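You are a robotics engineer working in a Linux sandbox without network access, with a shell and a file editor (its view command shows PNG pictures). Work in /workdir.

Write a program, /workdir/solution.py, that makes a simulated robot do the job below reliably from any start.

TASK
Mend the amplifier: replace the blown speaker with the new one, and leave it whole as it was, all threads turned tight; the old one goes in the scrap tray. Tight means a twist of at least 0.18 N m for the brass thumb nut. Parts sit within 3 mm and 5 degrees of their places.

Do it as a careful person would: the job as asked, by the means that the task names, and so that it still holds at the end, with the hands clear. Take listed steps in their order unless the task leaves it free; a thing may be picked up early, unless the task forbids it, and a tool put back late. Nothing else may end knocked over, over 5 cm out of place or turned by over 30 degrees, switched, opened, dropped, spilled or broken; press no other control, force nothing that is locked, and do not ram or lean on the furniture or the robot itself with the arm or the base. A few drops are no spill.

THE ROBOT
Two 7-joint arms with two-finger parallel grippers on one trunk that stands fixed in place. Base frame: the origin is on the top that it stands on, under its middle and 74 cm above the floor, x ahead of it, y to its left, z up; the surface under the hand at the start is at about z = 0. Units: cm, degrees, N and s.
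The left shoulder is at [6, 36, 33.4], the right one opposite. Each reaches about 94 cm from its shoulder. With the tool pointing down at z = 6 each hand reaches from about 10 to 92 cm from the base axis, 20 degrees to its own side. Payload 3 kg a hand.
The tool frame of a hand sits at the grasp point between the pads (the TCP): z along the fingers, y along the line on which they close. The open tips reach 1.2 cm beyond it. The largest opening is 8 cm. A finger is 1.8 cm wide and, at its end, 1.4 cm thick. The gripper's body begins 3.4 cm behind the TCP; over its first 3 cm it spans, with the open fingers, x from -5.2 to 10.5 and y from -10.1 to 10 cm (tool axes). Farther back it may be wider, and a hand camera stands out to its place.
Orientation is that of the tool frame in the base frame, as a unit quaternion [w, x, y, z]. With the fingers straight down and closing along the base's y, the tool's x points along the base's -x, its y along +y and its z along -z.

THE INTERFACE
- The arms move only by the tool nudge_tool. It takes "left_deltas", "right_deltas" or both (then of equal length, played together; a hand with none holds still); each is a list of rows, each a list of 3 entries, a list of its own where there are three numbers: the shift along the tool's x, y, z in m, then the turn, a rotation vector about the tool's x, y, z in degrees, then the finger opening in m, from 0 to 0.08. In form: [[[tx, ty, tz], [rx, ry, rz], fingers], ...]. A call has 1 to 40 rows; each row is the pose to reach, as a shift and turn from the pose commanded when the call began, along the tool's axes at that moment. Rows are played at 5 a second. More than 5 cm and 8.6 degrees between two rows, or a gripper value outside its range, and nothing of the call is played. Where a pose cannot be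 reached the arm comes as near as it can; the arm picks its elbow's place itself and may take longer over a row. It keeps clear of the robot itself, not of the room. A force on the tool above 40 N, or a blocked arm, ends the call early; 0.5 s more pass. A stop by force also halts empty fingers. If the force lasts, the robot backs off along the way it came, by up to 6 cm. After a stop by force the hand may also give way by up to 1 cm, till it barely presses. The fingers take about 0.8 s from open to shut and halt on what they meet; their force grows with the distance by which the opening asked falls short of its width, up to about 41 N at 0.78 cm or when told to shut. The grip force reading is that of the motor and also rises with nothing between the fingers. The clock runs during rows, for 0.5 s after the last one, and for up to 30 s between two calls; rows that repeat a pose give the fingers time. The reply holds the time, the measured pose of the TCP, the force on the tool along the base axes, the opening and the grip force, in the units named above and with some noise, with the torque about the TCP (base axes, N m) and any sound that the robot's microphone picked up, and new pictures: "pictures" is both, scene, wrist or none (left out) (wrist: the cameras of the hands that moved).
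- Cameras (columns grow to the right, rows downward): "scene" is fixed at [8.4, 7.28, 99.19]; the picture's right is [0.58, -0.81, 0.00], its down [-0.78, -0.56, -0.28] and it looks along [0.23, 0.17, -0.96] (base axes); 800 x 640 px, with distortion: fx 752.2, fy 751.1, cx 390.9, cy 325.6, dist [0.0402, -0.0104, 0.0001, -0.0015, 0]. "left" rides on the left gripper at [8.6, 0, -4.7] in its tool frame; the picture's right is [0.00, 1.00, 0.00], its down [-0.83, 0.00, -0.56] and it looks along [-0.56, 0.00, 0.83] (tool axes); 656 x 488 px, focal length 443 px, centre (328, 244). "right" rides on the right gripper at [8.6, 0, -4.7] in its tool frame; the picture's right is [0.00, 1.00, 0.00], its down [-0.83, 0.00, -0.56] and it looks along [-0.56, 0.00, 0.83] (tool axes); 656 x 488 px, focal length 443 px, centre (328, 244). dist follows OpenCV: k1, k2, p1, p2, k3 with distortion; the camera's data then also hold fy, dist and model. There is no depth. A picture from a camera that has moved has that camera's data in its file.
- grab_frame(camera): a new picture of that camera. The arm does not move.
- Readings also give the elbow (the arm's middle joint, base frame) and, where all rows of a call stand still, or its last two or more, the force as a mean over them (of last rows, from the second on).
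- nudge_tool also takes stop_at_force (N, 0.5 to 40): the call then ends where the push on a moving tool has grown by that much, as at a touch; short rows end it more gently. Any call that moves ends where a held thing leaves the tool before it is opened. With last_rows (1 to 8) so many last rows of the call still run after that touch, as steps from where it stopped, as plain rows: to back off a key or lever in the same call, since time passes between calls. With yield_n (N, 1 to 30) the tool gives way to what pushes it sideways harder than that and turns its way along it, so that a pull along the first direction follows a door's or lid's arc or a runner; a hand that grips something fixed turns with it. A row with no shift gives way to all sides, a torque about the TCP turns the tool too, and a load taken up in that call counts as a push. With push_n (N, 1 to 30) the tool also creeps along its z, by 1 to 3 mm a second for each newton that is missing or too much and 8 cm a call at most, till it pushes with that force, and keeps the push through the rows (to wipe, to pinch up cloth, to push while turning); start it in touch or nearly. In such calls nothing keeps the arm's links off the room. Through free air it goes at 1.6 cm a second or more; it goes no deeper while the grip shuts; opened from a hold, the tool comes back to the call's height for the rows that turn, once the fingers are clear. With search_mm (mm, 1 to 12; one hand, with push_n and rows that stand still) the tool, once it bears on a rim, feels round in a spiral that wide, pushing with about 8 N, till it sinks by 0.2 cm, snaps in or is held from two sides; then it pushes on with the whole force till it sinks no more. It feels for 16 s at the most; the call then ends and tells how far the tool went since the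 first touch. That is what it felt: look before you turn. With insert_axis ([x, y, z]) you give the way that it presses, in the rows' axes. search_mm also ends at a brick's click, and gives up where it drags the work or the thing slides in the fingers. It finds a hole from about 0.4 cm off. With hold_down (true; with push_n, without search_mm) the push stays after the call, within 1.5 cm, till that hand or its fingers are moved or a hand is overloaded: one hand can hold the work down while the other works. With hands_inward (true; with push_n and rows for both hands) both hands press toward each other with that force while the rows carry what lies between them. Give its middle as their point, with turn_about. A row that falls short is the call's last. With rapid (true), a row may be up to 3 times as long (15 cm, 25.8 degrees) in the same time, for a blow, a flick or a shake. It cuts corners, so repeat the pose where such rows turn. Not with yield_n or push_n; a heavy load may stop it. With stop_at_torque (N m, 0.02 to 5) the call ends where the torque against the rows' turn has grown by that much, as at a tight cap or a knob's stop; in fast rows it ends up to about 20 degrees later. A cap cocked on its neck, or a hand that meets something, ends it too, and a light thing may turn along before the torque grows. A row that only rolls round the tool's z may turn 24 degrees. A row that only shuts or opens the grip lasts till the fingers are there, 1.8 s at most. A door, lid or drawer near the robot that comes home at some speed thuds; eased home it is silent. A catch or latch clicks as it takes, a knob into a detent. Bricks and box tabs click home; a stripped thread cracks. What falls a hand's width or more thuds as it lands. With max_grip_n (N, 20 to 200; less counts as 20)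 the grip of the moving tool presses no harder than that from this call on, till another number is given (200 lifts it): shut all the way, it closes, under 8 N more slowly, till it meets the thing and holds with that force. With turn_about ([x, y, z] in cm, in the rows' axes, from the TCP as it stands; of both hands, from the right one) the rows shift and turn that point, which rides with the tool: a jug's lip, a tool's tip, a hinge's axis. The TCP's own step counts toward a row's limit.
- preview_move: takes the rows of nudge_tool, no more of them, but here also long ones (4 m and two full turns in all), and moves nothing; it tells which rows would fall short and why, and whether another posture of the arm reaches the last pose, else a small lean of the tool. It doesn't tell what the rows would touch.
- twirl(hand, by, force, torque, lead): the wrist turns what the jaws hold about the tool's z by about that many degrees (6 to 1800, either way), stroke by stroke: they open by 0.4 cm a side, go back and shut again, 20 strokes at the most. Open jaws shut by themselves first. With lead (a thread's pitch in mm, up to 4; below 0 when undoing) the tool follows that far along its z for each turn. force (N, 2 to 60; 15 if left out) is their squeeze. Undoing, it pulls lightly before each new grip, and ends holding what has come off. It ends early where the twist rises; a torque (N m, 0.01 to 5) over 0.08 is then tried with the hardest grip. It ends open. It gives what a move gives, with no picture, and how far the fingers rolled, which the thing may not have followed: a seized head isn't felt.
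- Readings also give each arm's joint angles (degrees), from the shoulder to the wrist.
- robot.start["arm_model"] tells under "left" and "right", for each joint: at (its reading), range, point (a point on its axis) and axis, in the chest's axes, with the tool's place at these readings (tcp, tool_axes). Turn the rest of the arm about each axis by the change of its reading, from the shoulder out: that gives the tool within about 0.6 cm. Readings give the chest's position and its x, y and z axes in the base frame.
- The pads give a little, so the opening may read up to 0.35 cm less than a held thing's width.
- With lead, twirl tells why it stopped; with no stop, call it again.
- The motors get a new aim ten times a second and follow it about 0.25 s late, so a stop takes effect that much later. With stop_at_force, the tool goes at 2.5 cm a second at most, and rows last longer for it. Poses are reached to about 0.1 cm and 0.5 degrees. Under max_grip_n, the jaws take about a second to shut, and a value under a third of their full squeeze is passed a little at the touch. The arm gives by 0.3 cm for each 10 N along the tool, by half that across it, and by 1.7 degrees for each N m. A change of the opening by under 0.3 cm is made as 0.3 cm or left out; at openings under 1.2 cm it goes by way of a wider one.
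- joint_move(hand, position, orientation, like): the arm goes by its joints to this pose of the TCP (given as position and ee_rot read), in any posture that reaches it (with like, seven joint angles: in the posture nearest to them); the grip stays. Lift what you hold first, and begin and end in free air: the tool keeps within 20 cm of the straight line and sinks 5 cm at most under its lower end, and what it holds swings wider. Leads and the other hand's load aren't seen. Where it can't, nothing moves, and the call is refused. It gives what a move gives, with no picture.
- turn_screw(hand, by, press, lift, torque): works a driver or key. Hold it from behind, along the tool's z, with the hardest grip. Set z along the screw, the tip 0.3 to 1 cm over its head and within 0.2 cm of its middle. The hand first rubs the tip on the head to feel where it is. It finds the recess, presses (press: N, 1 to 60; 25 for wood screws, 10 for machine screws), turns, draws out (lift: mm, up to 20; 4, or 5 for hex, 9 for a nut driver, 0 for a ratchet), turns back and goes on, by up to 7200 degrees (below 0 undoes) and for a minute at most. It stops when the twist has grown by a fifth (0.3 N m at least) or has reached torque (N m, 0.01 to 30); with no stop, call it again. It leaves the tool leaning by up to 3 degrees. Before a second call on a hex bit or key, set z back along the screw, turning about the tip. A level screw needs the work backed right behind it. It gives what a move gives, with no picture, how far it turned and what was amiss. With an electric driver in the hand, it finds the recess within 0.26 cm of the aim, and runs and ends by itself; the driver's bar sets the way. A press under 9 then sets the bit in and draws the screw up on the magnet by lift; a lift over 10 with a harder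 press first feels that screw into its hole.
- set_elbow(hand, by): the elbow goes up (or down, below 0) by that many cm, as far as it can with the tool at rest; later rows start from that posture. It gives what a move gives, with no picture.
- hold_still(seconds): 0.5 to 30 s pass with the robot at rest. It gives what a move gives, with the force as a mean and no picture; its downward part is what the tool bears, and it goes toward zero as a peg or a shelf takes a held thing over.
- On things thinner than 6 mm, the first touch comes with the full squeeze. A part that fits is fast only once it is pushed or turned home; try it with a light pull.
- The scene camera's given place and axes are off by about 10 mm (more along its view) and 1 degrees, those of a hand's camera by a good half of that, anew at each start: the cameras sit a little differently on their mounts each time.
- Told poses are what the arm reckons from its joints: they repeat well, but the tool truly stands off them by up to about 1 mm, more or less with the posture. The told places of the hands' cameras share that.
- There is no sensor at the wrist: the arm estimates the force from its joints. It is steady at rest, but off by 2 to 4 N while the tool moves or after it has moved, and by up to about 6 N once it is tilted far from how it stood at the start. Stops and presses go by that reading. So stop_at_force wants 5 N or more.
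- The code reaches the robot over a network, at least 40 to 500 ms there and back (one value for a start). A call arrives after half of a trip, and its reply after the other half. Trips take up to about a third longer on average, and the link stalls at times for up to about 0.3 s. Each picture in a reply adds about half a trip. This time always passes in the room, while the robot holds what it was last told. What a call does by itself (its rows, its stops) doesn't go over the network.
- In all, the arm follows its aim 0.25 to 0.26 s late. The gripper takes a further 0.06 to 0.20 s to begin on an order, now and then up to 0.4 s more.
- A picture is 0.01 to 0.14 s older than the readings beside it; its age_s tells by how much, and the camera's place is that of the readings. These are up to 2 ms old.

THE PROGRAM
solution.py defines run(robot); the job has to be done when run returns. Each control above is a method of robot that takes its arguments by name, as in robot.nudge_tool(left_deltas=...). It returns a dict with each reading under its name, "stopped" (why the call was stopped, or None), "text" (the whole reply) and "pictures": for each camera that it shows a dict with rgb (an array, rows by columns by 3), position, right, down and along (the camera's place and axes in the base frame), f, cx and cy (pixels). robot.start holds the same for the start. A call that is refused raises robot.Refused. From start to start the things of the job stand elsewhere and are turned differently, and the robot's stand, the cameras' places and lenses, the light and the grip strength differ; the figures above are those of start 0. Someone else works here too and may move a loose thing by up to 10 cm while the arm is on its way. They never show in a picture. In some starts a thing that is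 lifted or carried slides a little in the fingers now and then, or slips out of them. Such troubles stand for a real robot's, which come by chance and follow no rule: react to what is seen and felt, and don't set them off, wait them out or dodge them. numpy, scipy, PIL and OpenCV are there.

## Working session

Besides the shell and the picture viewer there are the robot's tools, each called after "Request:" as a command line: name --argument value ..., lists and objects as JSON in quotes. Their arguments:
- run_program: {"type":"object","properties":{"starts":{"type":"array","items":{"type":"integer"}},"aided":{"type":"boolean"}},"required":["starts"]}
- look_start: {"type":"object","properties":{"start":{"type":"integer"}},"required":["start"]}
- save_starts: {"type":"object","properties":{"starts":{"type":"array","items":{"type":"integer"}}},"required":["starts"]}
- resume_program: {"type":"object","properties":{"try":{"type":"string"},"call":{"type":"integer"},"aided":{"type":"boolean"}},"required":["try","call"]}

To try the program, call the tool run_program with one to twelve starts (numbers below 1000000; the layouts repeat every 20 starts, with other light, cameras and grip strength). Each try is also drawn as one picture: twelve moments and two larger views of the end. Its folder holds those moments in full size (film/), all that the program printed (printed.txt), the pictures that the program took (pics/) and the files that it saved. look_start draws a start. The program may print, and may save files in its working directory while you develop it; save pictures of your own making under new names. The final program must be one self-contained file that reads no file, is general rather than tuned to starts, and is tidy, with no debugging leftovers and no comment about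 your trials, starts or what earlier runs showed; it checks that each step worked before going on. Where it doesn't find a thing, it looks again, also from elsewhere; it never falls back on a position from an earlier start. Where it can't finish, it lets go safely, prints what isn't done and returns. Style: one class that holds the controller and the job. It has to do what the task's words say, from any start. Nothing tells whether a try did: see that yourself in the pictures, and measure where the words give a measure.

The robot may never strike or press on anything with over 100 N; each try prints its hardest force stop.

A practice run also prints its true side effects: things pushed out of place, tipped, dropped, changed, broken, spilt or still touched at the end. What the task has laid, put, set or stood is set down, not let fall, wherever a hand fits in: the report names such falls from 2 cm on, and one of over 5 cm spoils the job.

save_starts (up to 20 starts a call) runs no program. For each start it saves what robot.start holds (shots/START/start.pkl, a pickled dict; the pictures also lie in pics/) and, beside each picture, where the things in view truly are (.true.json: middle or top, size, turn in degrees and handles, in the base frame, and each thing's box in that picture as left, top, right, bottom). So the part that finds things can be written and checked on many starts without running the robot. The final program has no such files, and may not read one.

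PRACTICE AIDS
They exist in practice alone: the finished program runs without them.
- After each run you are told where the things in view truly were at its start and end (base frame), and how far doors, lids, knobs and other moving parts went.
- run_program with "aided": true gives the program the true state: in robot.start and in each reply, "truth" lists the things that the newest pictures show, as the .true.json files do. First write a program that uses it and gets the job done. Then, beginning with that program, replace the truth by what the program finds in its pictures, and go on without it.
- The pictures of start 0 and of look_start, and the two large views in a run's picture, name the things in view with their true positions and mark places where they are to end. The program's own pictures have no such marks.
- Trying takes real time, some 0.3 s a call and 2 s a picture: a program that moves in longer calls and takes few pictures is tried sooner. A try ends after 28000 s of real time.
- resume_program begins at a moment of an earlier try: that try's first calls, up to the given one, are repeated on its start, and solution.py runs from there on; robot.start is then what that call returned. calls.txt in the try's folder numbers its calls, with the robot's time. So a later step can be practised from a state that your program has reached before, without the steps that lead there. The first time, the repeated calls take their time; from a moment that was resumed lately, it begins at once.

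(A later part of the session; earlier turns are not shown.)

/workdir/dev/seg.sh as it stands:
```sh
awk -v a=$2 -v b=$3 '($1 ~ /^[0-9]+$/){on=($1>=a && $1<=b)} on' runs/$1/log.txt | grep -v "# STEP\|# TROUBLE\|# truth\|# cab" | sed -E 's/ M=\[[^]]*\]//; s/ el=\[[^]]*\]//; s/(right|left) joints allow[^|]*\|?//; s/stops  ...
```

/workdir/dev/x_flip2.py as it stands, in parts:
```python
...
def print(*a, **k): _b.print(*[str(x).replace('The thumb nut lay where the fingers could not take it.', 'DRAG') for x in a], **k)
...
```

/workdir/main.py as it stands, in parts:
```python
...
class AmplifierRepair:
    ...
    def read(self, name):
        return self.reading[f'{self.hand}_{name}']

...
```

Request:
run_program --starts '[9,39,21,2,4,13]' --aided true

```text
start 9: the program ran to its end; ended at 859 s after 408 calls; force stops 0; side effects: none; picture: runs/049_start9/film.png
truly, at the start (base frame, cm): new speaker middle [41.6, 47.3, 3.4], turned -98.0 degrees; clamp bar middle [30.0, 19.0, 7.6], turned -90.0 degrees; brass thumb nut middle [30.0, 25.8, 8.6], turned -90.0 degrees; brass thumb nut middle [30.0, 12.2, 8.6], turned -90.0 degrees; blown speaker middle [30.4, 19.0, 4.6], turned -90.0 degrees; scrap tray top [37.0, -3.2, 1.3], turned -90.0 degrees; drum pad set volume knob middle [81.1, -7.0, 8.4], turned to 0.0 degrees (shut 0.0, open 270.0); speaker change leaflet middle [59.8, 20.3, 13.3], turned -89.0 degrees; practice amplifier cabinet middle [32.7, 19.0, 4.9], turned -90.0 degrees; drum pad set power switch middle [80.6, -22.0, 9.0], turned to -0.0 degrees (shut 0.0, open 36.0); amplifier work board middle [32.0, 19.0, 0.5], turned -90.0 degrees; drum pad set middle [93.0, -3.0, 4.8], turned -90.0 degrees; snare pad middle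 [95.0, 12.0, 8.5], slid to -0.0 (shut 0.0, open 0.3); tom pad middle [98.5, -4.5, 8.5], slid to -0.0 (shut 0.0, open 0.3); blue pedal lead middle [31.4, 65.3, 0.4]; scrap tray middle [37.0, -3.2, 2.0], turned -90.0 degrees
truly, at the end (base frame, cm): new speaker middle [30.5, 18.9, 4.6], turned -90.0 degrees; clamp bar middle [20.0, -1.9, 1.4], turned -90.0 degrees; brass thumb nut middle [23.9, -9.0, 1.5], turned 117.0 degrees; brass thumb nut middle [26.0, -5.1, 1.5], turned -172.0 degrees; blown speaker middle [37.3, -3.4, 3.8], turned -140.0 degrees; scrap tray top [37.0, -3.2, 1.3], turned -90.0 degrees; yellow pedal lead middle [31.4, -27.3, 0.4]; blue pedal lead middle [31.4, 65.3, 0.4]; green pedal lead middle [31.4, -35.7, 0.4]; red pedal lead middle [31.4, 73.7, 0.4]; yellow patch plug middle [20.5, -25.2, 0.7], turned -90.0 degrees; blue patch plug middle [20.5, 63.2, 0.7], turned -90.0 degrees; scrap tray middle [37.0, -3.2, 2.0], turned -90.0 degrees; yellow patch plug middle [20.5, -29.4, 0.7], turned -90.0 degrees; blue patch plug middle [20.5, 67.4, 0.7], turned -90.0 degrees; green patch plug middle [20.5, -33.6, 0.7], turned -90.0 degrees
truly, parts that move: drum pad set volume knob turns from 0 (shut) to 270 (open) degrees: 0 at the start, 0 to 0 on the way, 0 at the end; drum pad set power switch turns from 0 (shut) to 36 (open) degrees: -0 at the start, -0 to -0 on the way, -0 at the end; snare pad slides from 0 (shut) to 3 (open) mm: -0 at the start, -0 to -0 on the way, -0 at the end; tom pad slides from 0 (shut) to 3 (open) mm: -0 at the start, -0 to -0 on the way, -0 at the end; cymbal pad slides from 0 (shut) to 3 (open) mm: -0 at the start, -0 to -0 on the way, -0 at the end
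slip at [37.  -3.2 13.9] 162: The blown speaker slipped out of the fingers.
landed [([41.7, 47.3, 3.4], -98.0, 0), ([37.3, -3.4, 3.8], -130.0, 0)]
slip at [29.9 19.  14.8] 213: The new speaker slipped out of the fingers.
landed [([30.5, 18.8, 4.6], -90.0, 0), ([37.3, -3.4, 3.8], -140.0, 0)]
   seated 234
slip at [37.3 31.8 15.6] 261: The new speaker slipped out of the fingers.
landed [([39.4, 34.8, 6.2], -54.0, 50), ([37.3, -3.4, 3.8], -140.0, 0)]
   seated 300
slip at [29.9 19.1 13.3] 329: The new speaker slipped out of the fingers.
landed [([30.5, 18.9, 4.6], -87.0, 0), ([37.3, -3.4, 3.8], -140.0, 0)]
   seated 350
slip at [29.9 19.  15.3] 379: The new speaker slipped out of the fingers.
landed [([30.5, 18.9, 4.6], -90.0, 0), ([37.3, -3.4, 3.8], -140.0, 0)]
   seated 400
cpu 63

start 39: the program ran to its end; ended at 737 s after 336 calls; force stops 1, the hardest at 40 N; side effects: none; picture: runs/049_start39/film.png
truly, at the start (base frame, cm): new speaker middle [39.2, 46.4, 3.4], turned 0.0 degrees; clamp bar middle [30.0, 19.0, 7.6], turned -90.0 degrees; brass thumb nut middle [30.0, 25.8, 8.6], turned -90.0 degrees; brass thumb nut middle [30.0, 12.2, 8.6], turned -90.0 degrees; blown speaker middle [30.4, 19.0, 4.6], turned -90.0 degrees; scrap tray top [37.0, -3.2, 1.3], turned -90.0 degrees; speaker change leaflet middle [59.1, 19.2, 13.3], turned -89.0 degrees; scrap tray middle [37.0, -3.2, 2.0], turned -90.0 degrees; practice amplifier cabinet middle [32.6, 19.0, 4.9], turned -90.0 degrees; blue pedal lead middle [31.4, 65.3, 0.4]; amplifier work board middle [32.0, 19.0, 0.5], turned -90.0 degrees; red pedal lead middle [31.4, 73.7, 0.4]; blue patch plug middle [20.5, 67.4, 0.7], turned -90.0 degrees; red patch plug middle [20.5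, 71.6, 0.7], turned -90.0 degrees; drum pad set volume knob middle [81.1, -7.0, 8.4], turned to 0.0 degrees (shut 0.0, open 270.0); red patch plug middle [20.5, 75.8, 0.7], turned -90.0 degrees
truly, at the end (base frame, cm): new speaker middle [38.4, 42.5, 3.4], turned 71.0 degrees; clamp bar middle [20.0, -1.0, 1.4], turned -90.0 degrees; brass thumb nut middle [24.2, -8.1, 1.5], turned 87.0 degrees; brass thumb nut middle [26.1, -4.1, 1.5], turned -140.0 degrees; blown speaker middle [37.3, -3.5, 3.8], turned -140.0 degrees; scrap tray top [37.0, -3.2, 1.3], turned -90.0 degrees; yellow pedal lead middle [31.4, -27.3, 0.4]; blue pedal lead middle [31.4, 65.3, 0.4]; green pedal lead middle [31.4, -35.7, 0.4]; red pedal lead middle [31.4, 73.7, 0.4]; yellow patch plug middle [20.5, -25.2, 0.7], turned -90.0 degrees; scrap tray middle [37.0, -3.2, 2.0], turned -90.0 degrees; blue patch plug middle [20.5, 63.2, 0.7], turned -90.0 degrees; yellow patch plug middle [20.5, -29.4, 0.7], turned -90.0 degrees; blue patch plug middle [20.5, 67.4, 0.7], turned -90.0 degrees; green patch plug middle [20.5, -33.6, 0.7], turned -90.0 degrees
truly, parts that move: drum pad set volume knob turns from 0 (shut) to 270 (open) degrees: 0 at the start, 0 to 0 on the way, 0 at the end
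70: The thumb nut slipped out of the fingers.
slip at [37.  -3.2 15.5] 176: The blown speaker slipped out of the fingers.
landed [([39.2, 46.4, 3.4], 0.0, 0), ([37.0, -2.1, 3.8], -127.0, 0)]
222: The new speaker slipped out of the fingers.
slip at [37.7 41.5 15.4] 236: The new speaker slipped out of the fingers.
landed [([37.8, 42.0, 3.4], -14.0, 0), ([37.3, -3.5, 3.8], -140.0, 0)]
246: The fingers missed the new speaker.
   seated 285
slip at [37.3 31.6 15.5] 312: The new speaker slipped out of the fingers.
landed [([38.4, 42.5, 3.4], 71.0, 180), ([37.3, -3.5, 3.8], -140.0, 0)]
331: the new speaker was not found 331
cpu 101

start 21: the program ran to its end; ended at 855 s after 352 calls; force stops 0; side effects: sp old was dropped, not set down; picture: runs/049_start21/film.png
truly, at the start (base frame, cm): new speaker middle [26.7, 39.3, 3.4], turned 155.0 degrees; clamp bar middle [30.0, 19.0, 7.6], turned -90.0 degrees; brass thumb nut middle [30.0, 25.8, 8.6], turned -90.0 degrees; brass thumb nut middle [30.0, 12.2, 8.6], turned -90.0 degrees; blown speaker middle [30.4, 19.0, 4.6], turned -90.0 degrees; scrap tray top [37.0, -3.2, 1.3], turned -90.0 degrees; speaker change leaflet middle [60.9, 12.7, 13.3], turned -88.0 degrees; drum pad set volume knob middle [81.1, -7.0, 8.4], turned to 0.0 degrees (shut 0.0, open 270.0); drum pad set power switch middle [80.6, -22.0, 9.0], turned to -0.0 degrees (shut 0.0, open 36.0); blue pedal lead middle [31.4, 65.3, 0.4]; drum pad set middle [93.0, -3.0, 4.8], turned -90.0 degrees; snare pad middle [95.0, 12.0, 8.5], slid to -0.0 (shut 0.0, open 0.3); scrap tray middle [37.0, -3.2, 2.0], turned -90.0 degrees; tom pad middle [98.5, -4.5, 8.5], slid to -0.0 (shut 0.0, open 0.3); red pedal lead middle [31.4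, 73.7, 0.4]
truly, at the end (base frame, cm): new speaker middle [37.9, 42.4, 3.4], turned 74.0 degrees; clamp bar middle [20.0, -0.9, 1.4], turned -90.0 degrees; brass thumb nut middle [24.1, -8.0, 1.5], turned 88.0 degrees; brass thumb nut middle [26.1, -4.1, 1.5], turned -171.0 degrees; blown speaker middle [37.4, -3.3, 3.8], turned -130.0 degrees; scrap tray top [37.0, -3.2, 1.3], turned -90.0 degrees; yellow pedal lead middle [31.4, -27.3, 0.4]; blue pedal lead middle [31.4, 65.3, 0.4]; green pedal lead middle [31.4, -35.7, 0.4]; yellow patch plug middle [20.5, -25.2, 0.7], turned -90.0 degrees; scrap tray middle [37.0, -3.2, 2.0], turned -90.0 degrees; yellow patch plug middle [20.5, -29.4, 0.7], turned -90.0 degrees; green patch plug middle [20.5, -33.6, 0.7], turned -90.0 degrees; green patch plug middle [20.5, -37.8, 0.7], turned -90.0 degrees
truly, parts that move: drum pad set volume knob turns from 0 (shut) to 270 (open) degrees: 0 at the start, 0 to 0 on the way, 0 at the end; drum pad set power switch turns from 0 (shut) to 36 (open) degrees: -0 at the start, -0 to -0 on the way, -0 at the end; snare pad slides from 0 (shut) to 3 (open) mm: -0 at the start, -0 to -0 on the way, -0 at the end; tom pad slides from 0 (shut) to 3 (open) mm: -0 at the start, -0 to -0 on the way, -0 at the end
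slip at [36.9 -3.3 14.3] 163: The blown speaker slipped out of the fingers.
landed [([26.7, 39.3, 3.4], 155.0, 0), ([36.8, -3.9, 3.8], -130.0, 0)]
slip at [29.9 18.8 13.8] 230: The new speaker slipped out of the fingers.
landed [([30.3, 18.8, 4.6], -88.0, 0), ([37.4, -3.3, 3.8], -130.0, 0)]
   seated 251
slip at [30.  18.8 14.1] 280: The new speaker slipped out of the fingers.
landed [([30.4, 18.8, 4.6], -91.0, 0), ([37.4, -3.3, 3.8], -130.0, 0)]
   seated 301
slip at [37.3 31.6 15.5] 328: The new speaker slipped out of the fingers.
landed [([37.9, 42.4, 3.4], 74.0, 180), ([37.4, -3.3, 3.8], -130.0, 0)]
347: the new speaker was not found 347
cpu 107

start 2: the program ran to its end; ended at 591 s after 249 calls; force stops 0; side effects: none; picture: runs/049_start2/film.png
truly, at the start (base frame, cm): new speaker middle [33.7, 50.0, 3.4], turned -79.0 degrees; clamp bar middle [30.0, 19.0, 7.6], turned -90.0 degrees; brass thumb nut middle [30.0, 25.8, 8.6], turned -90.0 degrees; brass thumb nut middle [30.0, 12.2, 8.6], turned -90.0 degrees; blown speaker middle [30.4, 19.0, 4.6], turned -90.0 degrees; scrap tray top [37.0, -3.2, 1.3], turned -90.0 degrees; speaker change leaflet middle [60.4, 19.5, 13.3], turned -90.0 degrees; blue pedal lead middle [31.4, 65.3, 0.4]; scrap tray middle [37.0, -3.2, 2.0], turned -90.0 degrees; blue patch plug middle [20.5, 63.2, 0.7], turned -90.0 degrees; red pedal lead middle [31.4, 73.7, 0.4]; practice amplifier cabinet middle [32.6, 19.0, 4.9], turned -90.0 degrees; amplifier work board middle [32.0, 19.0, 0.5], turned -90.0 degrees; drum pad set volume knob middle [81.1, -7.0, 8.4], turned to 0.0 degrees (shut 0.0, open 270.0)
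truly, at the end (base frame, cm): new speaker middle [30.9, 17.0, 4.8], turned 108.0 degrees; clamp bar middle [20.1, -2.0, 1.4], turned -90.0 degrees; brass thumb nut middle [24.3, -9.1, 1.5], turned 118.0 degrees; brass thumb nut middle [26.2, -5.1, 1.5], turned -169.0 degrees; blown speaker middle [37.4, -3.3, 3.8], turned -113.0 degrees; scrap tray top [37.0, -3.2, 1.3], turned -90.0 degrees; yellow pedal lead middle [31.4, -27.3, 0.4]; yellow patch plug middle [20.5, -25.2, 0.7], turned -90.0 degrees; scrap tray middle [37.0, -3.2, 2.0], turned -90.0 degrees
truly, parts that move: drum pad set volume knob turns from 0 (shut) to 270 (open) degrees: 0 at the start, 0 to 0 on the way, 0 at the end
slip at [33.6  7.7 15.5] 160: The blown speaker slipped out of the fingers.
landed [([33.7, 50.0, 3.4], -79.0, 0), ([36.6, -2.7, 3.8], -94.0, 0)]
slip at [30.  18.8 15.6] 225: The new speaker slipped out of the fingers.
landed [([30.9, 17.0, 4.8], 108.0, 118), ([37.4, -3.3, 3.8], -113.0, 0)]
244: the new speaker was not found 244
cpu 91

start 4: the program ran to its end; ended at 673 s after 310 calls; force stops 0; side effects: none; picture: runs/049_start4/film.png
truly, at the start (base frame, cm): new speaker middle [28.9, 44.7, 3.4], turned -159.0 degrees; clamp bar middle [30.0, 19.0, 7.6], turned -90.0 degrees; brass thumb nut middle [30.0, 25.8, 8.6], turned -90.0 degrees; brass thumb nut middle [30.0, 12.2, 8.6], turned -90.0 degrees; blown speaker middle [30.4, 19.0, 4.6], turned -90.0 degrees; scrap tray top [37.0, -3.2, 1.3], turned -90.0 degrees; speaker change leaflet middle [60.3, 6.8, 13.3], turned -90.0 degrees; scrap tray middle [37.0, -3.2, 2.0], turned -90.0 degrees; blue pedal lead middle [31.4, 65.3, 0.4]; practice amplifier cabinet middle [32.6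, 19.0, 4.9], turned -90.0 degrees; snare pad middle [95.0, 12.0, 8.5], slid to -0.0 (shut 0.0, open 0.3); red pedal lead middle [31.4, 73.7, 0.4]
truly, at the end (base frame, cm): new speaker middle [29.4, 17.9, 5.1], turned -30.0 degrees; clamp bar middle [19.9, -0.9, 1.4], turned -90.0 degrees; brass thumb nut middle [24.0, -8.0, 1.5], turned 128.0 degrees; brass thumb nut middle [26.0, -4.1, 1.5], turned -171.0 degrees; blown speaker middle [37.3, -3.5, 3.8], turned -140.0 degrees; scrap tray top [37.0, -3.2, 1.3], turned -90.0 degrees; yellow pedal lead middle [31.4, -27.3, 0.4]; blue pedal lead middle [31.4, 65.3, 0.4]; red pedal lead middle [31.4, 73.7, 0.4]; scrap tray middle [37.0, -3.2, 2.0], turned -90.0 degrees
truly, parts that move: snare pad slides from 0 (shut) to 3 (open) mm: -0 at the start, -0 to -0 on the way, -0 at the end
slip at [37.2 -3.2 13.9] 163: The blown speaker slipped out of the fingers.
landed [([28.9, 44.7, 3.4], -159.0, 0), ([37.6, -3.5, 3.8], -130.0, 0)]
227: The new speaker slipped out of the fingers.
slip at [38.2 40.9  7.3] 239: The new speaker slipped out of the fingers.
landed [([38.6, 41.0, 3.4], -53.0, 0), ([37.3, -3.5, 3.8], -140.0, 0)]
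   seated 259
slip at [31.7 22.  15.6] 286: The new speaker slipped out of the fingers.
landed [([29.4, 17.9, 5.1], -30.0, 119), ([37.3, -3.5, 3.8], -140.0, 0)]
305: the new speaker was not found 305
cpu 93

start 13: the program ran to its end; ended at 962 s after 447 calls; force stops 0; side effects: none; picture: runs/049_start13/film.png
truly, at the start (base frame, cm): new speaker middle [25.7, 40.1, 3.4], turned 144.0 degrees; clamp bar middle [30.0, 19.0, 7.6], turned -90.0 degrees; brass thumb nut middle [30.0, 25.8, 8.6], turned -90.0 degrees; brass thumb nut middle [30.0, 12.2, 8.6], turned -90.0 degrees; blown speaker middle [30.4, 19.0, 4.6], turned -90.0 degrees; scrap tray top [37.0, -3.2, 1.3], turned -90.0 degrees; speaker change leaflet middle [60.2, 22.0, 13.3], turned -91.0 degrees; blue pedal lead middle [31.4, 65.3, 0.4]; scrap tray middle [37.0, -3.2, 2.0], turned -90.0 degrees; practice amplifier cabinet middle [32.6, 19.0, 4.9], turned -90.0 degrees; red pedal lead middle [31.4, 73.7, 0.4]; amplifier work board middle [32.0, 19.0, 0.5], turned -90.0 degrees; drum pad set volume knob middle [81.1, -7.0, 8.4], turned to 0.0 degrees (shut 0.0, open 270.0)
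truly, at the end (base frame, cm): new speaker middle [30.4, 19.1, 4.6], turned -90.0 degrees; clamp bar middle [19.7, -0.8, 1.4], turned -90.0 degrees; brass thumb nut middle [23.8, -8.0, 1.5], turned 88.0 degrees; brass thumb nut middle [25.8, -3.9, 1.5], turned -157.0 degrees; blown speaker middle [37.4, -3.1, 3.8], turned -109.0 degrees; scrap tray top [37.0, -3.2, 1.3], turned -90.0 degrees; yellow pedal lead middle [31.4, -27.3, 0.4]; blue pedal lead middle [31.4, 65.3, 0.4]; yellow patch plug middle [20.5, -25.2, 0.7], turned -90.0 degrees; scrap tray middle [37.0, -3.2, 2.0], turned -90.0 degrees; yellow patch plug middle [20.5, -29.4, 0.7], turned -90.0 degrees
truly, parts that move: drum pad set volume knob turns from 0 (shut) to 270 (open) degrees: 0 at the start, 0 to 0 on the way, 0 at the end
169: The blown speaker slipped out of the fingers.
slip at [30.2 19.1  7. ] landed [([25.8, 40.1, 3.4], 144.0, 0), ([37.5, -3.2, 6.2], -110.0, 0)]
slip at [30.  19.1 15.6] 237: The new speaker slipped out of the fingers.
landed [([30.8, 20.3, 6.5], -102.0, 45), ([37.4, -3.1, 3.8], -109.0, 0)]
   seated 277
slip at [29.9 19.1 13.7] 306: The new speaker slipped out of the fingers.
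landed [([30.5, 19.1, 4.6], -91.0, 0), ([37.4, -3.1, 3.8], -109.0, 0)]
   seated 327
slip at [30.  19.  15.7] 354: The new speaker slipped out of the fingers.
landed [([30.4, 19.0, 4.6], -90.0, 0), ([37.4, -3.1, 3.8], -109.0, 0)]
   seated 375
386: The new speaker is stuck.
slip at [33.4 25.5 15.6] 418: The new speaker slipped out of the fingers.
landed [([30.4, 19.8, 4.9], -40.0, 5), ([37.4, -3.1, 3.8], -109.0, 0)]
   seated 439
cpu 65
```

```bash
cd /workdir; sh dev/seg.sh 049_start21 155 182 170; echo; sh dev/seg.sh 049_start9 155 180 170 | grep -v "#"
```

```text
155 n=12 {} p=[29.95, 18.89, 12.59] F=[0.9, -0.6, 1.0] gap=7.34 g=0.0 j=[34, 30, 33, 116, -24, 41, 52] 
156 n=1 {'pictures': 'wrist'} p=[29.93, 18.88, 12.58] F=[0.9, -0.6, 1.2] gap=7.34 g=0.0 j=[34, 30, 33, 116, -24, 41, 52] 
   # spot blown speaker True [29.93 18.82  2.15][ 0.1 -0.1  0.4] ['0.78/120', '0.80/120']
157 n=16 {'saf': 8} p=[29.89, 18.83, 6.5] F=[1.7, 0.0, 1.8] gap=7.34 g=0.0 j=[37, 37, 29, 114, -30, 36, 56] 
158 n=1 {} p=[29.89, 18.83, 6.55] F=[-0.3, -1.6, 0.7] gap=5.33 g=32.8 j=[37, 37, 29, 115, -31, 35, 56] 
159 n=7 {'saf': 14} p=[29.95, 18.76, 9.35] F=[2.4, 0.6, -1.2] gap=5.33 g=32.8 j=[35, 34, 31, 116, -28, 38, 55] 
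160 n=3 {} p=[29.95, 18.87, 15.42] F=[0.3, 0.3, -3.4] gap=5.33 g=33.0 j=[32, 27, 35, 116, -22, 44, 51] 
161 n=6 {} p=[36.87, -3.32, 15.51] F=[-0.8, -0.5, -1.4] gap=5.33 g=33.1 j=[16, 2, 30, 147, -2, 32, 58] 
162 n=5 {'saf': 12} p=[36.86, -3.23, 13.57] F=[0.5, -1.0, 0.1] gap=6.12 g=0.0 j=[17, 5, 29, 147, -6, 28, 61]  heard: thud
163 n=1 {} p=[36.89, -3.25, 13.56] F=[0.1, -0.7, -0.1] gap=0.0 g=25.4 j=[17, 6, 29, 147, -6, 28, 61] 
164 n=3 {} p=[36.85, -3.29, 20.0] F=[1.3, 0.0, 0.1] gap=0.0 g=25.7 j=[17, -5, 30, 146, 4, 39, 54] 
165 n=17 {} p=[37.0, 1.3, 26.25] F=[-0.3, 0.7, 0.1] gap=0.0 g=26.1 j=[26, 13, 34, 114, -23, 87, -22] 
166 n=1 {'pictures': 'wrist'} p=[37.0, 1.29, 26.24] F=[-0.3, 0.6, 0.2] gap=0.0 g=25.6 j=[26, 13, 34, 114, -23, 87, -22] 
   # spot scrap tray True [36.99 -3.24  1.2 ][0. 0. 0.] ['1.00/64']
167 n=1 {} p=[36.93, 1.11, 26.12] F=[-0.8, -0.5, 2.0] gap=0.0 g=26.1 j=[26, 13, 34, 114, -23, 87, -22] 
168 n=1 {'pictures': 'wrist'} p=[36.94, 1.12, 26.13] F=[-0.8, -0.6, 2.0] gap=0.0 g=25.7 j=[26, 13, 34, 114, -23, 87, -22] 
   # spot blown speaker True [36.43 -3.67  1.38][ -0.2  -0.1 -40.3] ['0.97/154']
169 n=6 {} p=[36.41, -3.68, 11.84] F=[2.2, -0.6, 1.3] gap=7.34 g=0.0 j=[15, 8, 30, 148, -9, 26, -36] 
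170 n=1 {'pictures': 'wrist'} p=[36.4, -3.69, 11.84] F=[2.1, -0.6, 1.3] gap=7.34 g=0.0 j=[15, 8, 30, 148, -9, 26, -36] 
   # spot blown speaker True [36.43 -3.74  1.35][  0.2   0.1 -40.5] ['0.83/115']
171 n=16 {'saf': 8} p=[36.4, -3.69, 5.66] F=[0.4, 1.1, -0.5] gap=7.34 g=0.0 j=[19, 19, 23, 146, -26, 18, -24] 
172 n=1 {} p=[36.39, -3.71, 5.68] F=[-0.6, -0.4, 0.8] gap=5.38 g=33.0 j=[19, 19, 23, 146, -26, 18, -24] 
173 n=8 {'saf': 14} p=[36.41, -3.74, 8.51] F=[1.2, 0.9, -4.1] gap=5.38 g=33.4 j=[15, 14, 28, 148, -20, 21, -29] 
174 n=3 {} p=[36.37, -3.72, 15.39] F=[0.0, -0.9, -3.7] gap=5.38 g=33.1 j=[10, 1, 36, 148, -2, 31, -42] 
175 n=1 {} p=[37.0, -3.26, 15.35] F=[0.8, -0.6, -1.7] gap=5.38 g=32.9 j=[10, 2, 36, 147, -3, 31, -41] 
176 n=16 {'saf': 12} p=[36.95, -3.17, 9.22] F=[2.5, 0.4, -2.4] gap=5.38 g=33.0 j=[14, 14, 30, 146, -19, 22, -30] 
177 n=1 {'pictures': 'wrist'} p=[36.91, -3.16, 9.22] F=[2.3, -0.6, -1.4] gap=5.38 g=33.3 j=[14, 14, 30, 146, -19, 22, -30] 
   # grip blown speaker [0.03 0.03 4.33][  0.1   0.1 130.1] ['0.74/84', '0.75/84', '0.45/87', '0.36/85']
178 n=7 {'saf': 7} p=[37.04, -3.25, 6.59] F=[0.6, -0.6, -1.8] gap=5.38 g=32.8 j=[17, 19, 25, 145, -25, 19, -26] 
179 n=12 {'saf': 7} p=[37.04, -3.14, 5.67] F=[1.1, -0.6, -0.5] gap=5.38 g=33.6 j=[18, 20, 24, 144, -26, 18, -24]  stopped in row 10 :  changed by as much as was asked; 
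180 n=1 {} p=[37.05, -3.2, 5.7] F=[1.2, 0.7, 2.3] gap=6.59 g=0.0 j=[18, 20, 24, 145, -26, 18, -24] 
181 n=4 {} p=[37.03, -3.16, 11.69] F=[0.4, -2.4, -1.9] gap=6.59 g=0.0 j=[11, 10, 33, 147, -13, 26, -34] 
182 n=1 {'pictures': 'wrist'} p=[37.03, -3.15, 11.66] F=[0.3, -2.3, -1.9] gap=6.59 g=0.0 j=[12, 10, 33, 147, -13, 26, -34] 
   # spot blown speaker True [37.02 -3.15  1.34][  0.2   0.1 -39.7] ['0.88/115']

155 n=1 {'pictures': 'wrist'} p=[29.97, 18.9, 12.52] F=[0.7, 0.5, -1.1] gap=7.42 g=0.1 j=[36, 30, 32, 116, -23, 41, 42] 
156 n=15 {'saf': 8} p=[29.99, 18.86, 6.54] F=[-0.5, 0.9, -0.4] gap=7.42 g=0.0 j=[39, 36, 27, 115, -28, 35, 45] 
157 n=1 {} p=[29.98, 18.86, 6.56] F=[-1.0, -0.3, -1.4] gap=5.35 g=37.3 j=[39, 36, 27, 115, -28, 35, 45] 
158 n=7 {'saf': 14} p=[29.94, 18.85, 9.37] F=[-1.7, 1.7, -3.8] gap=5.35 g=37.7 j=[37, 33, 30, 116, -27, 38, 44] 
159 n=3 {} p=[29.93, 18.72, 15.41] F=[-1.2, 0.6, -1.9] gap=5.35 g=37.1 j=[34, 26, 34, 116, -22, 43, 41] 
160 n=6 {} p=[37.01, -3.19, 15.5] F=[-0.2, 0.2, -2.8] gap=5.35 g=37.1 j=[18, 2, 29, 147, -2, 31, 48] 
161 n=6 {'saf': 12} p=[37.0, -3.14, 13.14] F=[1.4, 0.3, 1.4] gap=6.16 g=0.0 j=[18, 6, 28, 147, -7, 28, 51] 
162 n=1 {} p=[37.01, -3.15, 13.13] F=[1.3, 0.3, 1.5] gap=0.0 g=29.0 j=[18, 6, 28, 147, -7, 27, 51] 
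163 n=3 {} p=[36.97, -3.17, 20.0] F=[0.4, -1.0, 1.6] gap=0.0 g=28.6 j=[18, -5, 29, 146, 4, 38, 44] 
164 n=5 {} p=[41.52, -3.22, 26.19] F=[-0.3, 1.5, 0.1] gap=0.0 g=28.5 j=[13, 11, 23, 115, 16, 83, 31] 
165 n=1 {'pictures': 'wrist'} p=[41.55, -3.23, 26.21] F=[-0.5, 1.3, 0.4] gap=0.0 g=28.2 j=[13, 11, 23, 115, 16, 83, 31] 
166 n=1 {} p=[41.39, -3.1, 26.09] F=[-0.3, 0.4, 0.5] gap=0.0 g=29.0 j=[13, 11, 23, 116, 16, 83, 31] 
167 n=1 {'pictures': 'wrist'} p=[41.4, -3.1, 26.1] F=[-0.3, 0.3, 0.4] gap=0.0 g=29.1 j=[13, 11, 23, 116, 16, 83, 31] 
168 n=16 {} p=[36.86, -3.28, 11.8] F=[0.7, 1.2, 1.7] gap=7.42 g=0.2 j=[15, 9, 30, 147, -10, 27, -36] 
169 n=1 {'pictures': 'wrist'} p=[36.88, -3.29, 11.82] F=[0.6, 1.3, 1.7] gap=7.42 g=0.0 j=[15, 9, 30, 147, -10, 27, -36] 
170 n=16 {'saf': 8} p=[36.96, -3.28, 5.7] F=[-0.3, -1.1, 1.6] gap=7.42 g=0.0 j=[21, 20, 21, 145, -24, 18, -26] 
171 n=1 {} p=[36.96, -3.29, 5.71] F=[-0.9, -0.8, 1.4] gap=5.38 g=36.6 j=[21, 20, 21, 145, -24, 18, -26] 
172 n=7 {'saf': 14} p=[36.97, -3.32, 8.45] F=[-0.3, -0.8, -3.7] gap=5.38 g=36.9 j=[17, 15, 26, 146, -18, 21, -30] 
173 n=3 {} p=[36.89, -3.25, 15.44] F=[-1.0, -0.5, -3.2] gap=5.38 g=37.3 j=[13, 2, 34, 147, -2, 31, -41] 
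174 n=2 {} p=[37.01, -3.29, 15.44] F=[0.4, 0.5, -3.0] gap=5.38 g=37.7 j=[13, 2, 33, 147, -2, 31, -32] 
175 n=16 {'saf': 12} p=[36.94, -3.3, 9.19] F=[-0.7, -0.8, -1.9] gap=5.38 g=37.2 j=[16, 14, 27, 147, -17, 22, -21] 
176 n=1 {'pictures': 'wrist'} p=[36.93, -3.32, 9.2] F=[-0.8, -0.8, -1.9] gap=5.38 g=37.1 j=[16, 14, 27, 147, -17, 22, -21] 
177 n=7 {'saf': 7} p=[36.94, -3.34, 6.66] F=[-1.4, 0.3, -1.0] gap=5.38 g=36.7 j=[19, 18, 23, 146, -22, 19, -17] 
178 n=12 {'saf': 7} p=[36.96, -3.23, 5.69] F=[-0.6, 1.2, -2.3] gap=5.38 g=37.4 j=[21, 20, 22, 145, -24, 18, -16]  stopped in row 10 :  changed by as much as was asked; 
179 n=1 {} p=[36.96, -3.22, 5.7] F=[-0.7, 1.1, -0.4] gap=6.58 g=0.0 j=[21, 20, 22, 145, -24, 18, -16] 
180 n=4 {} p=[36.89, -3.26, 11.65] F=[-0.6, 0.0, 0.1] gap=6.58 g=0.1 j=[14, 9, 31, 147, -11, 25, -25] 
```

```bash
cd /workdir; cp main.py dev/main_v12.py; cp main.py solution.py; python - <<'EOF'
import ast,re
src=open('solution.py').read(); t=ast.parse(src)
cls=[n for n in t.body if isinstance(n,ast.ClassDef)][0]
for f in cls.body:
    if isinstance(f,ast.FunctionDef) and len(re.findall(r'\b'+f.name+r'\b',src))<2: print('unused method',f.name)
for n in t.body:
    if isinstance(n,ast.Assign):
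        for x in ast.walk(n.targets[0]):
            if isinstance(x,ast.Name) and len(re.findall(r'\b'+x.id+r'\b',src))<2: print('unused',x.id)
print(max(map(len,src.split('\n'))), len(src.split('\n')))
EOF
```

```text
unused method __init__
120 1394
```

Request:
run_program --starts '[110,111,112,113,114,115,116,117,118,119]'

```text
start 110: the program ran to its end; ended at 894 s after 434 calls; force stops 0; side effects: none; picture: runs/050_start110/film.png
truly, at the start (base frame, cm): new speaker middle [35.3, 45.3, 3.4], turned -116.0 degrees; clamp bar middle [30.0, 19.0, 7.6], turned -90.0 degrees; brass thumb nut middle [30.0, 25.8, 8.6], turned -90.0 degrees; brass thumb nut middle [30.0, 12.2, 8.6], turned -90.0 degrees; blown speaker middle [30.4, 19.0, 4.6], turned -90.0 degrees; scrap tray top [37.0, -3.2, 1.3], turned -90.0 degrees; speaker change leaflet middle [61.0, 21.7, 13.3], turned -90.0 degrees; blue pedal lead middle [31.4, 65.3, 0.4]; blue patch plug middle [20.5, 63.2, 0.7], turned -90.0 degrees; practice amplifier cabinet middle [32.7, 19.0, 4.9], turned -90.0 degrees; red pedal lead middle [31.4, 73.7, 0.4]; drum pad set volume knob middle [81.1, -7.0, 8.4], turned to 0.0 degrees (shut 0.0, open 270.0); scrap tray middle [37.0, -3.2, 2.0], turned -90.0 degrees; amplifier work board middle [32.0, 19.0, 0.5], turned -90.0 degrees
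truly, at the end (base frame, cm): new speaker middle [30.3, 18.9, 4.6], turned -90.0 degrees; clamp bar middle [29.9, 18.7, 7.6], turned -90.0 degrees; brass thumb nut middle [29.8, 25.6, 8.6], turned -130.0 degrees; brass thumb nut middle [29.9, 12.0, 8.6], turned -4.0 degrees; blown speaker middle [37.5, -3.2, 3.8], turned -109.0 degrees; scrap tray top [37.0, -3.2, 1.3], turned -90.0 degrees; yellow pedal lead middle [31.4, -27.3, 0.4]; blue pedal lead middle [31.4, 65.3, 0.4]; green pedal lead middle [31.4, -35.7, 0.4]; red pedal lead middle [31.4, 73.7, 0.4]; yellow patch plug middle [20.5, -25.2, 0.7], turned -90.0 degrees; scrap tray middle [37.0, -3.2, 2.0], turned -90.0 degrees; yellow patch plug middle [20.5, -29.4, 0.7], turned -90.0 degrees; green patch plug middle [20.5, -33.6, 0.7], turned -90.0 degrees
truly, parts that move: drum pad set volume knob turns from 0 (shut) to 270 (open) degrees: 0 at the start, 0 to 0 on the way, 0 at the end
The new speaker slipped out of the fingers.
The amplifier is mended.

start 111: the program ran to its end; ended at 814 s after 420 calls; force stops 0; side effects: none; picture: runs/050_start111/film.png
truly, at the start (base frame, cm): new speaker middle [30.0, 42.1, 3.4], turned 152.0 degrees; clamp bar middle [30.0, 19.0, 7.6], turned -90.0 degrees; brass thumb nut middle [30.0, 25.8, 8.6], turned -90.0 degrees; brass thumb nut middle [30.0, 12.2, 8.6], turned -90.0 degrees; blown speaker middle [30.4, 19.0, 4.6], turned -90.0 degrees; scrap tray top [37.0, -3.2, 1.3], turned -90.0 degrees; speaker change leaflet middle [60.0, 18.3, 13.3], turned -94.0 degrees; practice amplifier cabinet middle [32.6, 19.0, 4.9], turned -90.0 degrees; scrap tray middle [37.0, -3.2, 2.0], turned -90.0 degrees; blue pedal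 lead middle [31.4, 65.3, 0.4]; amplifier work board middle [32.0, 19.0, 0.5], turned -90.0 degrees; blue patch plug middle [20.5, 63.2, 0.7], turned -90.0 degrees
truly, at the end (base frame, cm): new speaker middle [30.3, 18.9, 4.6], turned -90.0 degrees; clamp bar middle [29.7, 19.0, 7.6], turned -90.0 degrees; brass thumb nut middle [29.8, 25.8, 8.6], turned -145.0 degrees; brass thumb nut middle [29.7, 12.2, 8.6], turned 4.0 degrees; blown speaker middle [37.3, -3.4, 3.8], turned -131.0 degrees; scrap tray top [37.0, -3.2, 1.3], turned -90.0 degrees; blue pedal lead middle [31.4, 65.3, 0.4]; yellow pedal lead middle [31.4, -27.3, 0.4]; yellow patch plug middle [20.5, -25.2, 0.7], turned -90.0 degrees; scrap tray middle [37.0, -3.2, 2.0], turned -90.0 degrees
The amplifier is mended.

start 112: the program ran to its end; ended at 905 s after 404 calls; force stops 0; side effects: none; picture: runs/050_start112/film.png
truly, at the start (base frame, cm): new speaker middle [30.4, 45.4, 3.4], turned 156.0 degrees; clamp bar middle [30.0, 19.0, 7.6], turned -90.0 degrees; brass thumb nut middle [30.0, 25.8, 8.6], turned -90.0 degrees; brass thumb nut middle [30.0, 12.2, 8.6], turned -90.0 degrees; blown speaker middle [30.4, 19.0, 4.6], turned -90.0 degrees; scrap tray top [37.0, -3.2, 1.3], turned -90.0 degrees; speaker change leaflet middle [59.7, 16.6, 13.3], turned -91.0 degrees; scrap tray middle [37.0, -3.2, 2.0], turned -90.0 degrees; practice amplifier cabinet middle [32.6, 19.0, 4.9], turned -90.0 degrees; amplifier work board middle [32.0, 19.0, 0.5], turned -90.0 degrees; blue pedal lead middle [31.4, 65.3, 0.4]
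truly, at the end (base frame, cm): new speaker middle [30.3, 19.1, 4.6], turned -90.0 degrees; clamp bar middle [29.8, 19.0, 7.6], turned -90.0 degrees; brass thumb nut middle [29.9, 25.8, 8.6], turned -171.0 degrees; brass thumb nut middle [29.9, 12.2, 8.6], turned 6.0 degrees; blown speaker middle [37.3, -3.4, 3.8], turned -130.0 degrees; scrap tray top [37.0, -3.2, 1.3], turned -90.0 degrees; blue pedal lead middle [31.4, 65.3, 0.4]; yellow pedal lead middle [31.4, -27.3, 0.4]; green pedal lead middle [31.4, -35.7, 0.4]; scrap tray middle [37.0, -3.2, 2.0], turned -90.0 degrees
The fingers missed the new speaker.
The amplifier is mended.

start 113: the program ran to its end; ended at 1039 s after 598 calls; force stops 0; side effects: none; picture: runs/050_start113/film.png
truly, at the start (base frame, cm): new speaker middle [25.8, 40.0, 3.4], turned 144.0 degrees; clamp bar middle [30.0, 19.0, 7.6], turned -90.0 degrees; brass thumb nut middle [30.0, 25.8, 8.6], turned -90.0 degrees; brass thumb nut middle [30.0, 12.2, 8.6], turned -90.0 degrees; blown speaker middle [30.4, 19.0, 4.6], turned -90.0 degrees; scrap tray top [37.0, -3.2, 1.3], turned -90.0 degrees; speaker change leaflet middle [60.2, 22.0, 13.3], turned -91.0 degrees; scrap tray middle [37.0, -3.2, 2.0], turned -90.0 degrees; practice amplifier cabinet middle [32.7, 19.0, 4.9], turned -90.0 degrees; blue pedal lead middle [31.4, 65.3, 0.4]; amplifier work board middle [32.0, 19.0, 0.5], turned -90.0 degrees; drum pad set middle [93.0, -3.0, 4.8], turned -90.0 degrees; red pedal lead middle [31.4, 73.7, 0.4]
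truly, at the end (base frame, cm): new speaker middle [30.2, 19.1, 4.6], turned -90.0 degrees; clamp bar middle [29.7, 19.0, 7.6], turned -90.0 degrees; brass thumb nut middle [29.7, 25.8, 8.6], turned -78.0 degrees; brass thumb nut middle [29.9, 12.2, 8.6], turned 10.0 degrees; blown speaker middle [37.5, -3.0, 3.8], turned -90.0 degrees; scrap tray top [37.0, -3.1, 1.3], turned -90.0 degrees; yellow pedal lead middle [31.4, -27.3, 0.4]; blue pedal lead middle [31.4, 65.3, 0.4]; yellow patch plug middle [20.5, -25.2, 0.7], turned -90.0 degrees; scrap tray middle [37.0, -3.1, 2.0], turned -90.0 degrees; blue patch plug middle [20.5, 63.2, 0.7], turned -90.0 degrees
The thumb nut slipped out of the fingers.
The new speaker slipped out of the fingers.
The amplifier is mended.

start 114: the program ran to its end; ended at 886 s after 455 calls; force stops 0; side effects: none; picture: runs/050_start114/film.png
truly, at the start (base frame, cm): new speaker middle [39.9, 45.9, 3.4], turned 48.0 degrees; clamp bar middle [30.0, 19.0, 7.6], turned -90.0 degrees; brass thumb nut middle [30.0, 25.8, 8.6], turned -90.0 degrees; brass thumb nut middle [30.0, 12.2, 8.6], turned -90.0 degrees; blown speaker middle [30.4, 19.0, 4.6], turned -90.0 degrees; scrap tray top [37.0, -3.2, 1.3], turned -90.0 degrees; speaker change leaflet middle [59.3, 20.0, 13.3], turned -89.0 degrees; scrap tray middle [37.0, -3.2, 2.0], turned -90.0 degrees; blue pedal lead middle [31.4, 65.3, 0.4]; practice amplifier cabinet middle [32.7, 19.0, 4.9], turned -90.0 degrees; snare pad middle [95.0, 12.0, 8.5], slid to -0.0 (shut 0.0, open 0.3); blue patch plug middle [20.5, 63.2, 0.7], turned -90.0 degrees; drum pad set middle [93.0, -3.0, 4.8], turned -90.0 degrees; red pedal lead middle [31.4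, 73.7, 0.4]; amplifier work board middle [32.0, 19.0, 0.5], turned -90.0 degrees; blue patch plug middle [20.5, 67.4, 0.7], turned -90.0 degrees
truly, at the end (base frame, cm): new speaker middle [30.2, 18.9, 4.6], turned -91.0 degrees; clamp bar middle [29.8, 18.8, 7.6], turned -90.0 degrees; brass thumb nut middle [29.9, 25.7, 8.6], turned -143.0 degrees; brass thumb nut middle [29.9, 12.1, 8.6], turned 5.0 degrees; blown speaker middle [37.4, -3.4, 3.8], turned -130.0 degrees; scrap tray top [37.0, -3.2, 1.3], turned -90.0 degrees; blue pedal lead middle [31.4, 65.3, 0.4]; yellow pedal lead middle [31.4, -27.3, 0.4]; red pedal lead middle [31.4, 73.7, 0.4]; blue patch plug middle [20.5, 63.2, 0.7], turned -90.0 degrees; yellow patch plug middle [20.5, -25.2, 0.7], turned -90.0 degrees; scrap tray middle [37.0, -3.2, 2.0], turned -90.0 degrees; blue patch plug middle [20.5, 67.4, 0.7], turned -90.0 degrees
truly, parts that move: snare pad slides from 0 (shut) to 3 (open) mm: -0 at the start, -0 to -0 on the way, -0 at the end
The amplifier is mended.

start 115: the program ran to its end; ended at 964 s after 437 calls; force stops 0; side effects: none; picture: runs/050_start115/film.png
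truly, at the start (base frame, cm): new speaker middle [26.8, 43.9, 3.4], turned 66.0 degrees; clamp bar middle [30.0, 19.0, 7.6], turned -90.0 degrees; brass thumb nut middle [30.0, 25.8, 8.6], turned -90.0 degrees; brass thumb nut middle [30.0, 12.2, 8.6], turned -90.0 degrees; blown speaker middle [30.4, 19.0, 4.6], turned -90.0 degrees; scrap tray top [37.0, -3.2, 1.3], turned -90.0 degrees; speaker change leaflet middle [59.1, 18.7, 13.3], turned -91.0 degrees; drum pad set power switch middle [80.6, -22.0, 9.0], turned to -0.0 degrees (shut 0.0, open 36.0); scrap tray middle [37.0, -3.2, 2.0], turned -90.0 degrees; drum pad set middle [93.0, -3.0, 4.8], turned -90.0 degrees; snare pad middle [95.0, 12.0, 8.5], slid to -0.0 (shut 0.0, open 0.3); blue pedal lead middle [31.4, 65.3, 0.4]; practice amplifier cabinet middle [32.7, 19.0, 4.9], turned -90.0 degrees; tom pad middle [98.5, -4.5, 8.5], slid to -0.0 (shut 0.0, open 0.3); red pedal lead middle [31.4, 73.7, 0.4]; amplifier work board middle [32.0, 19.0, 0.5], turned -90.0 degrees
truly, at the end (base frame, cm): new speaker middle [30.3, 18.8, 4.6], turned -90.0 degrees; clamp bar middle [30.0, 18.9, 7.6], turned -90.0 degrees; brass thumb nut middle [30.0, 25.6, 8.6], turned -146.0 degrees; brass thumb nut middle [30.0, 12.0, 8.6], turned -2.0 degrees; blown speaker middle [37.5, -3.4, 3.8], turned -120.0 degrees; scrap tray top [37.0, -3.2, 1.3], turned -90.0 degrees; yellow pedal lead middle [31.4, -27.3, 0.4]; scrap tray middle [37.0, -3.2, 2.0], turned -90.0 degrees
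truly, parts that move: drum pad set power switch turns from 0 (shut) to 36 (open) degrees: -0 at the start, -0 to -0 on the way, -0 at the end; snare pad slides from 0 (shut) to 3 (open) mm: -0 at the start, -0 to -0 on the way, -0 at the end; tom pad slides from 0 (shut) to 3 (open) mm: -0 at the start, -0 to -0 on the way, -0 at the end
The fingers missed the new speaker.
The amplifier is mended.

start 116: the program ran to its end; ended at 915 s after 402 calls; force stops 0; side effects: none; picture: runs/050_start116/film.png
truly, at the start (base frame, cm): new speaker middle [41.8, 41.7, 3.4], turned 178.0 degrees; clamp bar middle [30.0, 19.0, 7.6], turned -90.0 degrees; brass thumb nut middle [30.0, 25.8, 8.6], turned -90.0 degrees; brass thumb nut middle [30.0, 12.2, 8.6], turned -90.0 degrees; blown speaker middle [30.4, 19.0, 4.6], turned -90.0 degrees; scrap tray top [37.0, -3.2, 1.3], turned -90.0 degrees; speaker change leaflet middle [59.7, 27.4, 13.3], turned -87.0 degrees; practice amplifier cabinet middle [32.7, 19.0, 4.9], turned -90.0 degrees; blue patch plug middle [20.5, 63.2, 0.7], turned -90.0 degrees; blue pedal lead middle [31.4, 65.3, 0.4]; scrap tray middle [37.0, -3.2, 2.0], turned -90.0 degrees; blue patch plug middle [20.5, 67.4, 0.7], turned -90.0 degrees; amplifier work board middle [32.0, 19.0, 0.5], turned -90.0 degrees; red pedal lead middle [31.4, 73.7, 0.4]
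truly, at the end (base frame, cm): new speaker middle [30.2, 18.9, 4.6], turned -90.0 degrees; clamp bar middle [29.8, 18.7, 7.6], turned -90.0 degrees; brass thumb nut middle [29.8, 25.6, 8.6], turned -113.0 degrees; brass thumb nut middle [29.7, 12.0, 8.6], turned -5.0 degrees; blown speaker middle [37.3, -3.5, 3.8], turned -130.0 degrees; scrap tray top [37.0, -3.2, 1.3], turned -90.0 degrees; blue pedal lead middle [31.4, 65.3, 0.4]; yellow pedal lead middle [31.4, -27.3, 0.4]; green pedal lead middle [31.4, -35.7, 0.4]; red pedal lead middle [31.4, 73.7, 0.4]; blue patch plug middle [20.5, 63.2, 0.7], turned -90.0 degrees; yellow patch plug middle [20.5, -25.2, 0.7], turned -90.0 degrees; scrap tray middle [37.0, -3.2, 2.0], turned -90.0 degrees; blue patch plug middle [20.5, 67.4, 0.7], turned -90.0 degrees; yellow patch plug middle [20.5, -29.4, 0.7], turned -90.0 degrees; green patch plug middle [20.5, -33.6, 0.7], turned -90.0 degrees
The amplifier is mended.

start 117: the program ran to its end; ended at 1020 s after 457 calls; force stops 2, the hardest at 40 N; side effects: none; picture: runs/050_start117/film.png
truly, at the start (base frame, cm): new speaker middle [38.1, 45.4, 3.4], turned 152.0 degrees; clamp bar middle [30.0, 19.0, 7.6], turned -90.0 degrees; brass thumb nut middle [30.0, 25.8, 8.6], turned -90.0 degrees; brass thumb nut middle [30.0, 12.2, 8.6], turned -90.0 degrees; blown speaker middle [30.4, 19.0, 4.6], turned -90.0 degrees; scrap tray top [37.0, -3.2, 1.3], turned -90.0 degrees; speaker change leaflet middle [60.0, 18.2, 13.3], turned -92.0 degrees; practice amplifier cabinet middle [32.6, 19.0, 4.9], turned -90.0 degrees; scrap tray middle [37.0, -3.2, 2.0], turned -90.0 degrees; amplifier work board middle [32.0, 19.0, 0.5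], turned -90.0 degrees; blue pedal lead middle [31.4, 65.3, 0.4]; blue patch plug middle [20.5, 63.2, 0.7], turned -90.0 degrees
truly, at the end (base frame, cm): new speaker middle [30.5, 18.8, 4.6], turned -90.0 degrees; clamp bar middle [30.0, 18.8, 7.6], turned -90.0 degrees; brass thumb nut middle [30.0, 25.6, 8.6], turned -142.0 degrees; brass thumb nut middle [30.0, 12.0, 8.6], turned 7.0 degrees; blown speaker middle [37.5, -3.1, 3.8], turned -90.0 degrees; scrap tray top [37.0, -3.2, 1.3], turned -90.0 degrees; yellow pedal lead middle [31.4, -27.3, 0.4]; blue pedal lead middle [31.4, 65.3, 0.4]; red pedal lead middle [31.4, 73.7, 0.4]; blue patch plug middle [20.5, 63.2, 0.7], turned -90.0 degrees; yellow patch plug middle [20.5, -25.2, 0.7], turned -90.0 degrees; scrap tray middle [37.0, -3.2, 2.0], turned -90.0 degrees
The thumb nut slipped out of the fingers.
The thumb nut slipped out of the fingers.
The nut has slid in the fingers.
The amplifier is mended.

start 118: the program ran to its end; ended at 878 s after 413 calls; force stops 0; side effects: none; picture: runs/050_start118/film.png
truly, at the start (base frame, cm): new speaker middle [25.6, 40.8, 3.4], turned 107.0 degrees; clamp bar middle [30.0, 19.0, 7.6], turned -90.0 degrees; brass thumb nut middle [30.0, 25.8, 8.6], turned -90.0 degrees; brass thumb nut middle [30.0, 12.2, 8.6], turned -90.0 degrees; blown speaker middle [30.4, 19.0, 4.6], turned -90.0 degrees; scrap tray top [37.0, -3.2, 1.3], turned -90.0 degrees; speaker change leaflet middle [58.8, 15.6, 13.3], turned -90.0 degrees; scrap tray middle [37.0, -3.2, 2.0], turned -90.0 degrees; practice amplifier cabinet middle [32.7, 19.0, 4.9], turned -90.0 degrees; blue patch plug middle [20.5, 63.2, 0.7], turned -90.0 degrees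; blue pedal lead middle [31.4, 65.3, 0.4]; amplifier work board middle [32.0, 19.0, 0.5], turned -90.0 degrees; red pedal lead middle [31.4, 73.7, 0.4]; drum pad set power switch middle [80.6, -22.0, 9.0], turned to -0.0 degrees (shut 0.0, open 36.0)
truly, at the end (base frame, cm): new speaker middle [30.3, 18.9, 4.6], turned -90.0 degrees; clamp bar middle [29.8, 18.9, 7.6], turned -90.0 degrees; brass thumb nut middle [29.8, 25.6, 8.6], turned -125.0 degrees; brass thumb nut middle [29.9, 12.0, 8.6], turned -5.0 degrees; blown speaker middle [37.4, -3.6, 3.8], turned -130.0 degrees; scrap tray top [37.0, -3.2, 1.3], turned -90.0 degrees; blue pedal lead middle [31.4, 65.3, 0.4]; yellow pedal lead middle [31.4, -27.3, 0.4]; red pedal lead middle [31.4, 73.7, 0.4]; yellow patch plug middle [20.5, -25.2, 0.7], turned -90.0 degrees; scrap tray middle [37.0, -3.2, 2.0], turned -90.0 degrees; yellow patch plug middle [20.5, -29.4, 0.7], turned -90.0 degrees
truly, parts that move: drum pad set power switch turns from 0 (shut) to 36 (open) degrees: -0 at the start, -0 to -0 on the way, -0 at the end
The amplifier is mended.

start 119: the program ran to its end; ended at 798 s after 394 calls; force stops 0; side effects: none; picture: runs/050_start119/film.png
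truly, at the start (base frame, cm): new speaker middle [39.2, 46.4, 3.4], turned 0.0 degrees; clamp bar middle [30.0, 19.0, 7.6], turned -90.0 degrees; brass thumb nut middle [30.0, 25.8, 8.6], turned -90.0 degrees; brass thumb nut middle [30.0, 12.2, 8.6], turned -90.0 degrees; blown speaker middle [30.4, 19.0, 4.6], turned -90.0 degrees; scrap tray top [37.0, -3.2, 1.3], turned -90.0 degrees; speaker change leaflet middle [59.1, 19.1, 13.3], turned -89.0 degrees; scrap tray middle [37.0, -3.2, 2.0], turned -90.0 degrees; blue pedal lead middle [31.4, 65.3, 0.4]; practice amplifier cabinet middle [32.7, 19.0, 4.9], turned -90.0 degrees; blue patch plug middle [20.5, 63.2, 0.7], turned -90.0 degrees; red pedal lead middle [31.4, 73.7, 0.4]; amplifier work board middle [32.0, 19.0, 0.5], turned -90.0 degrees; drum pad set power switch middle [80.6, -22.0, 9.0], turned to -0.0 degrees (shut 0.0, open 36.0)
truly, at the end (base frame, cm): new speaker middle [30.5, 18.9, 4.6], turned -90.0 degrees; clamp bar middle [30.0, 18.8, 7.6], turned -90.0 degrees; brass thumb nut middle [30.0, 25.6, 8.6], turned -122.0 degrees; brass thumb nut middle [30.0, 12.0, 8.6], turned -21.0 degrees; blown speaker middle [37.4, -3.6, 3.8], turned -131.0 degrees; scrap tray top [37.0, -3.2, 1.3], turned -90.0 degrees; blue pedal lead middle [31.4, 65.3, 0.4]; yellow pedal lead middle [31.4, -27.3, 0.4]; yellow patch plug middle [20.5, -25.2, 0.7], turned -90.0 degrees; scrap tray middle [37.0, -3.2, 2.0], turned -90.0 degrees
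truly, parts that move: drum pad set power switch turns from 0 (shut) to 36 (open) degrees: -0 at the start, -0 to -0 on the way, -0 at the end
The thumb nut slipped out of the fingers.
The amplifier is mended.
```

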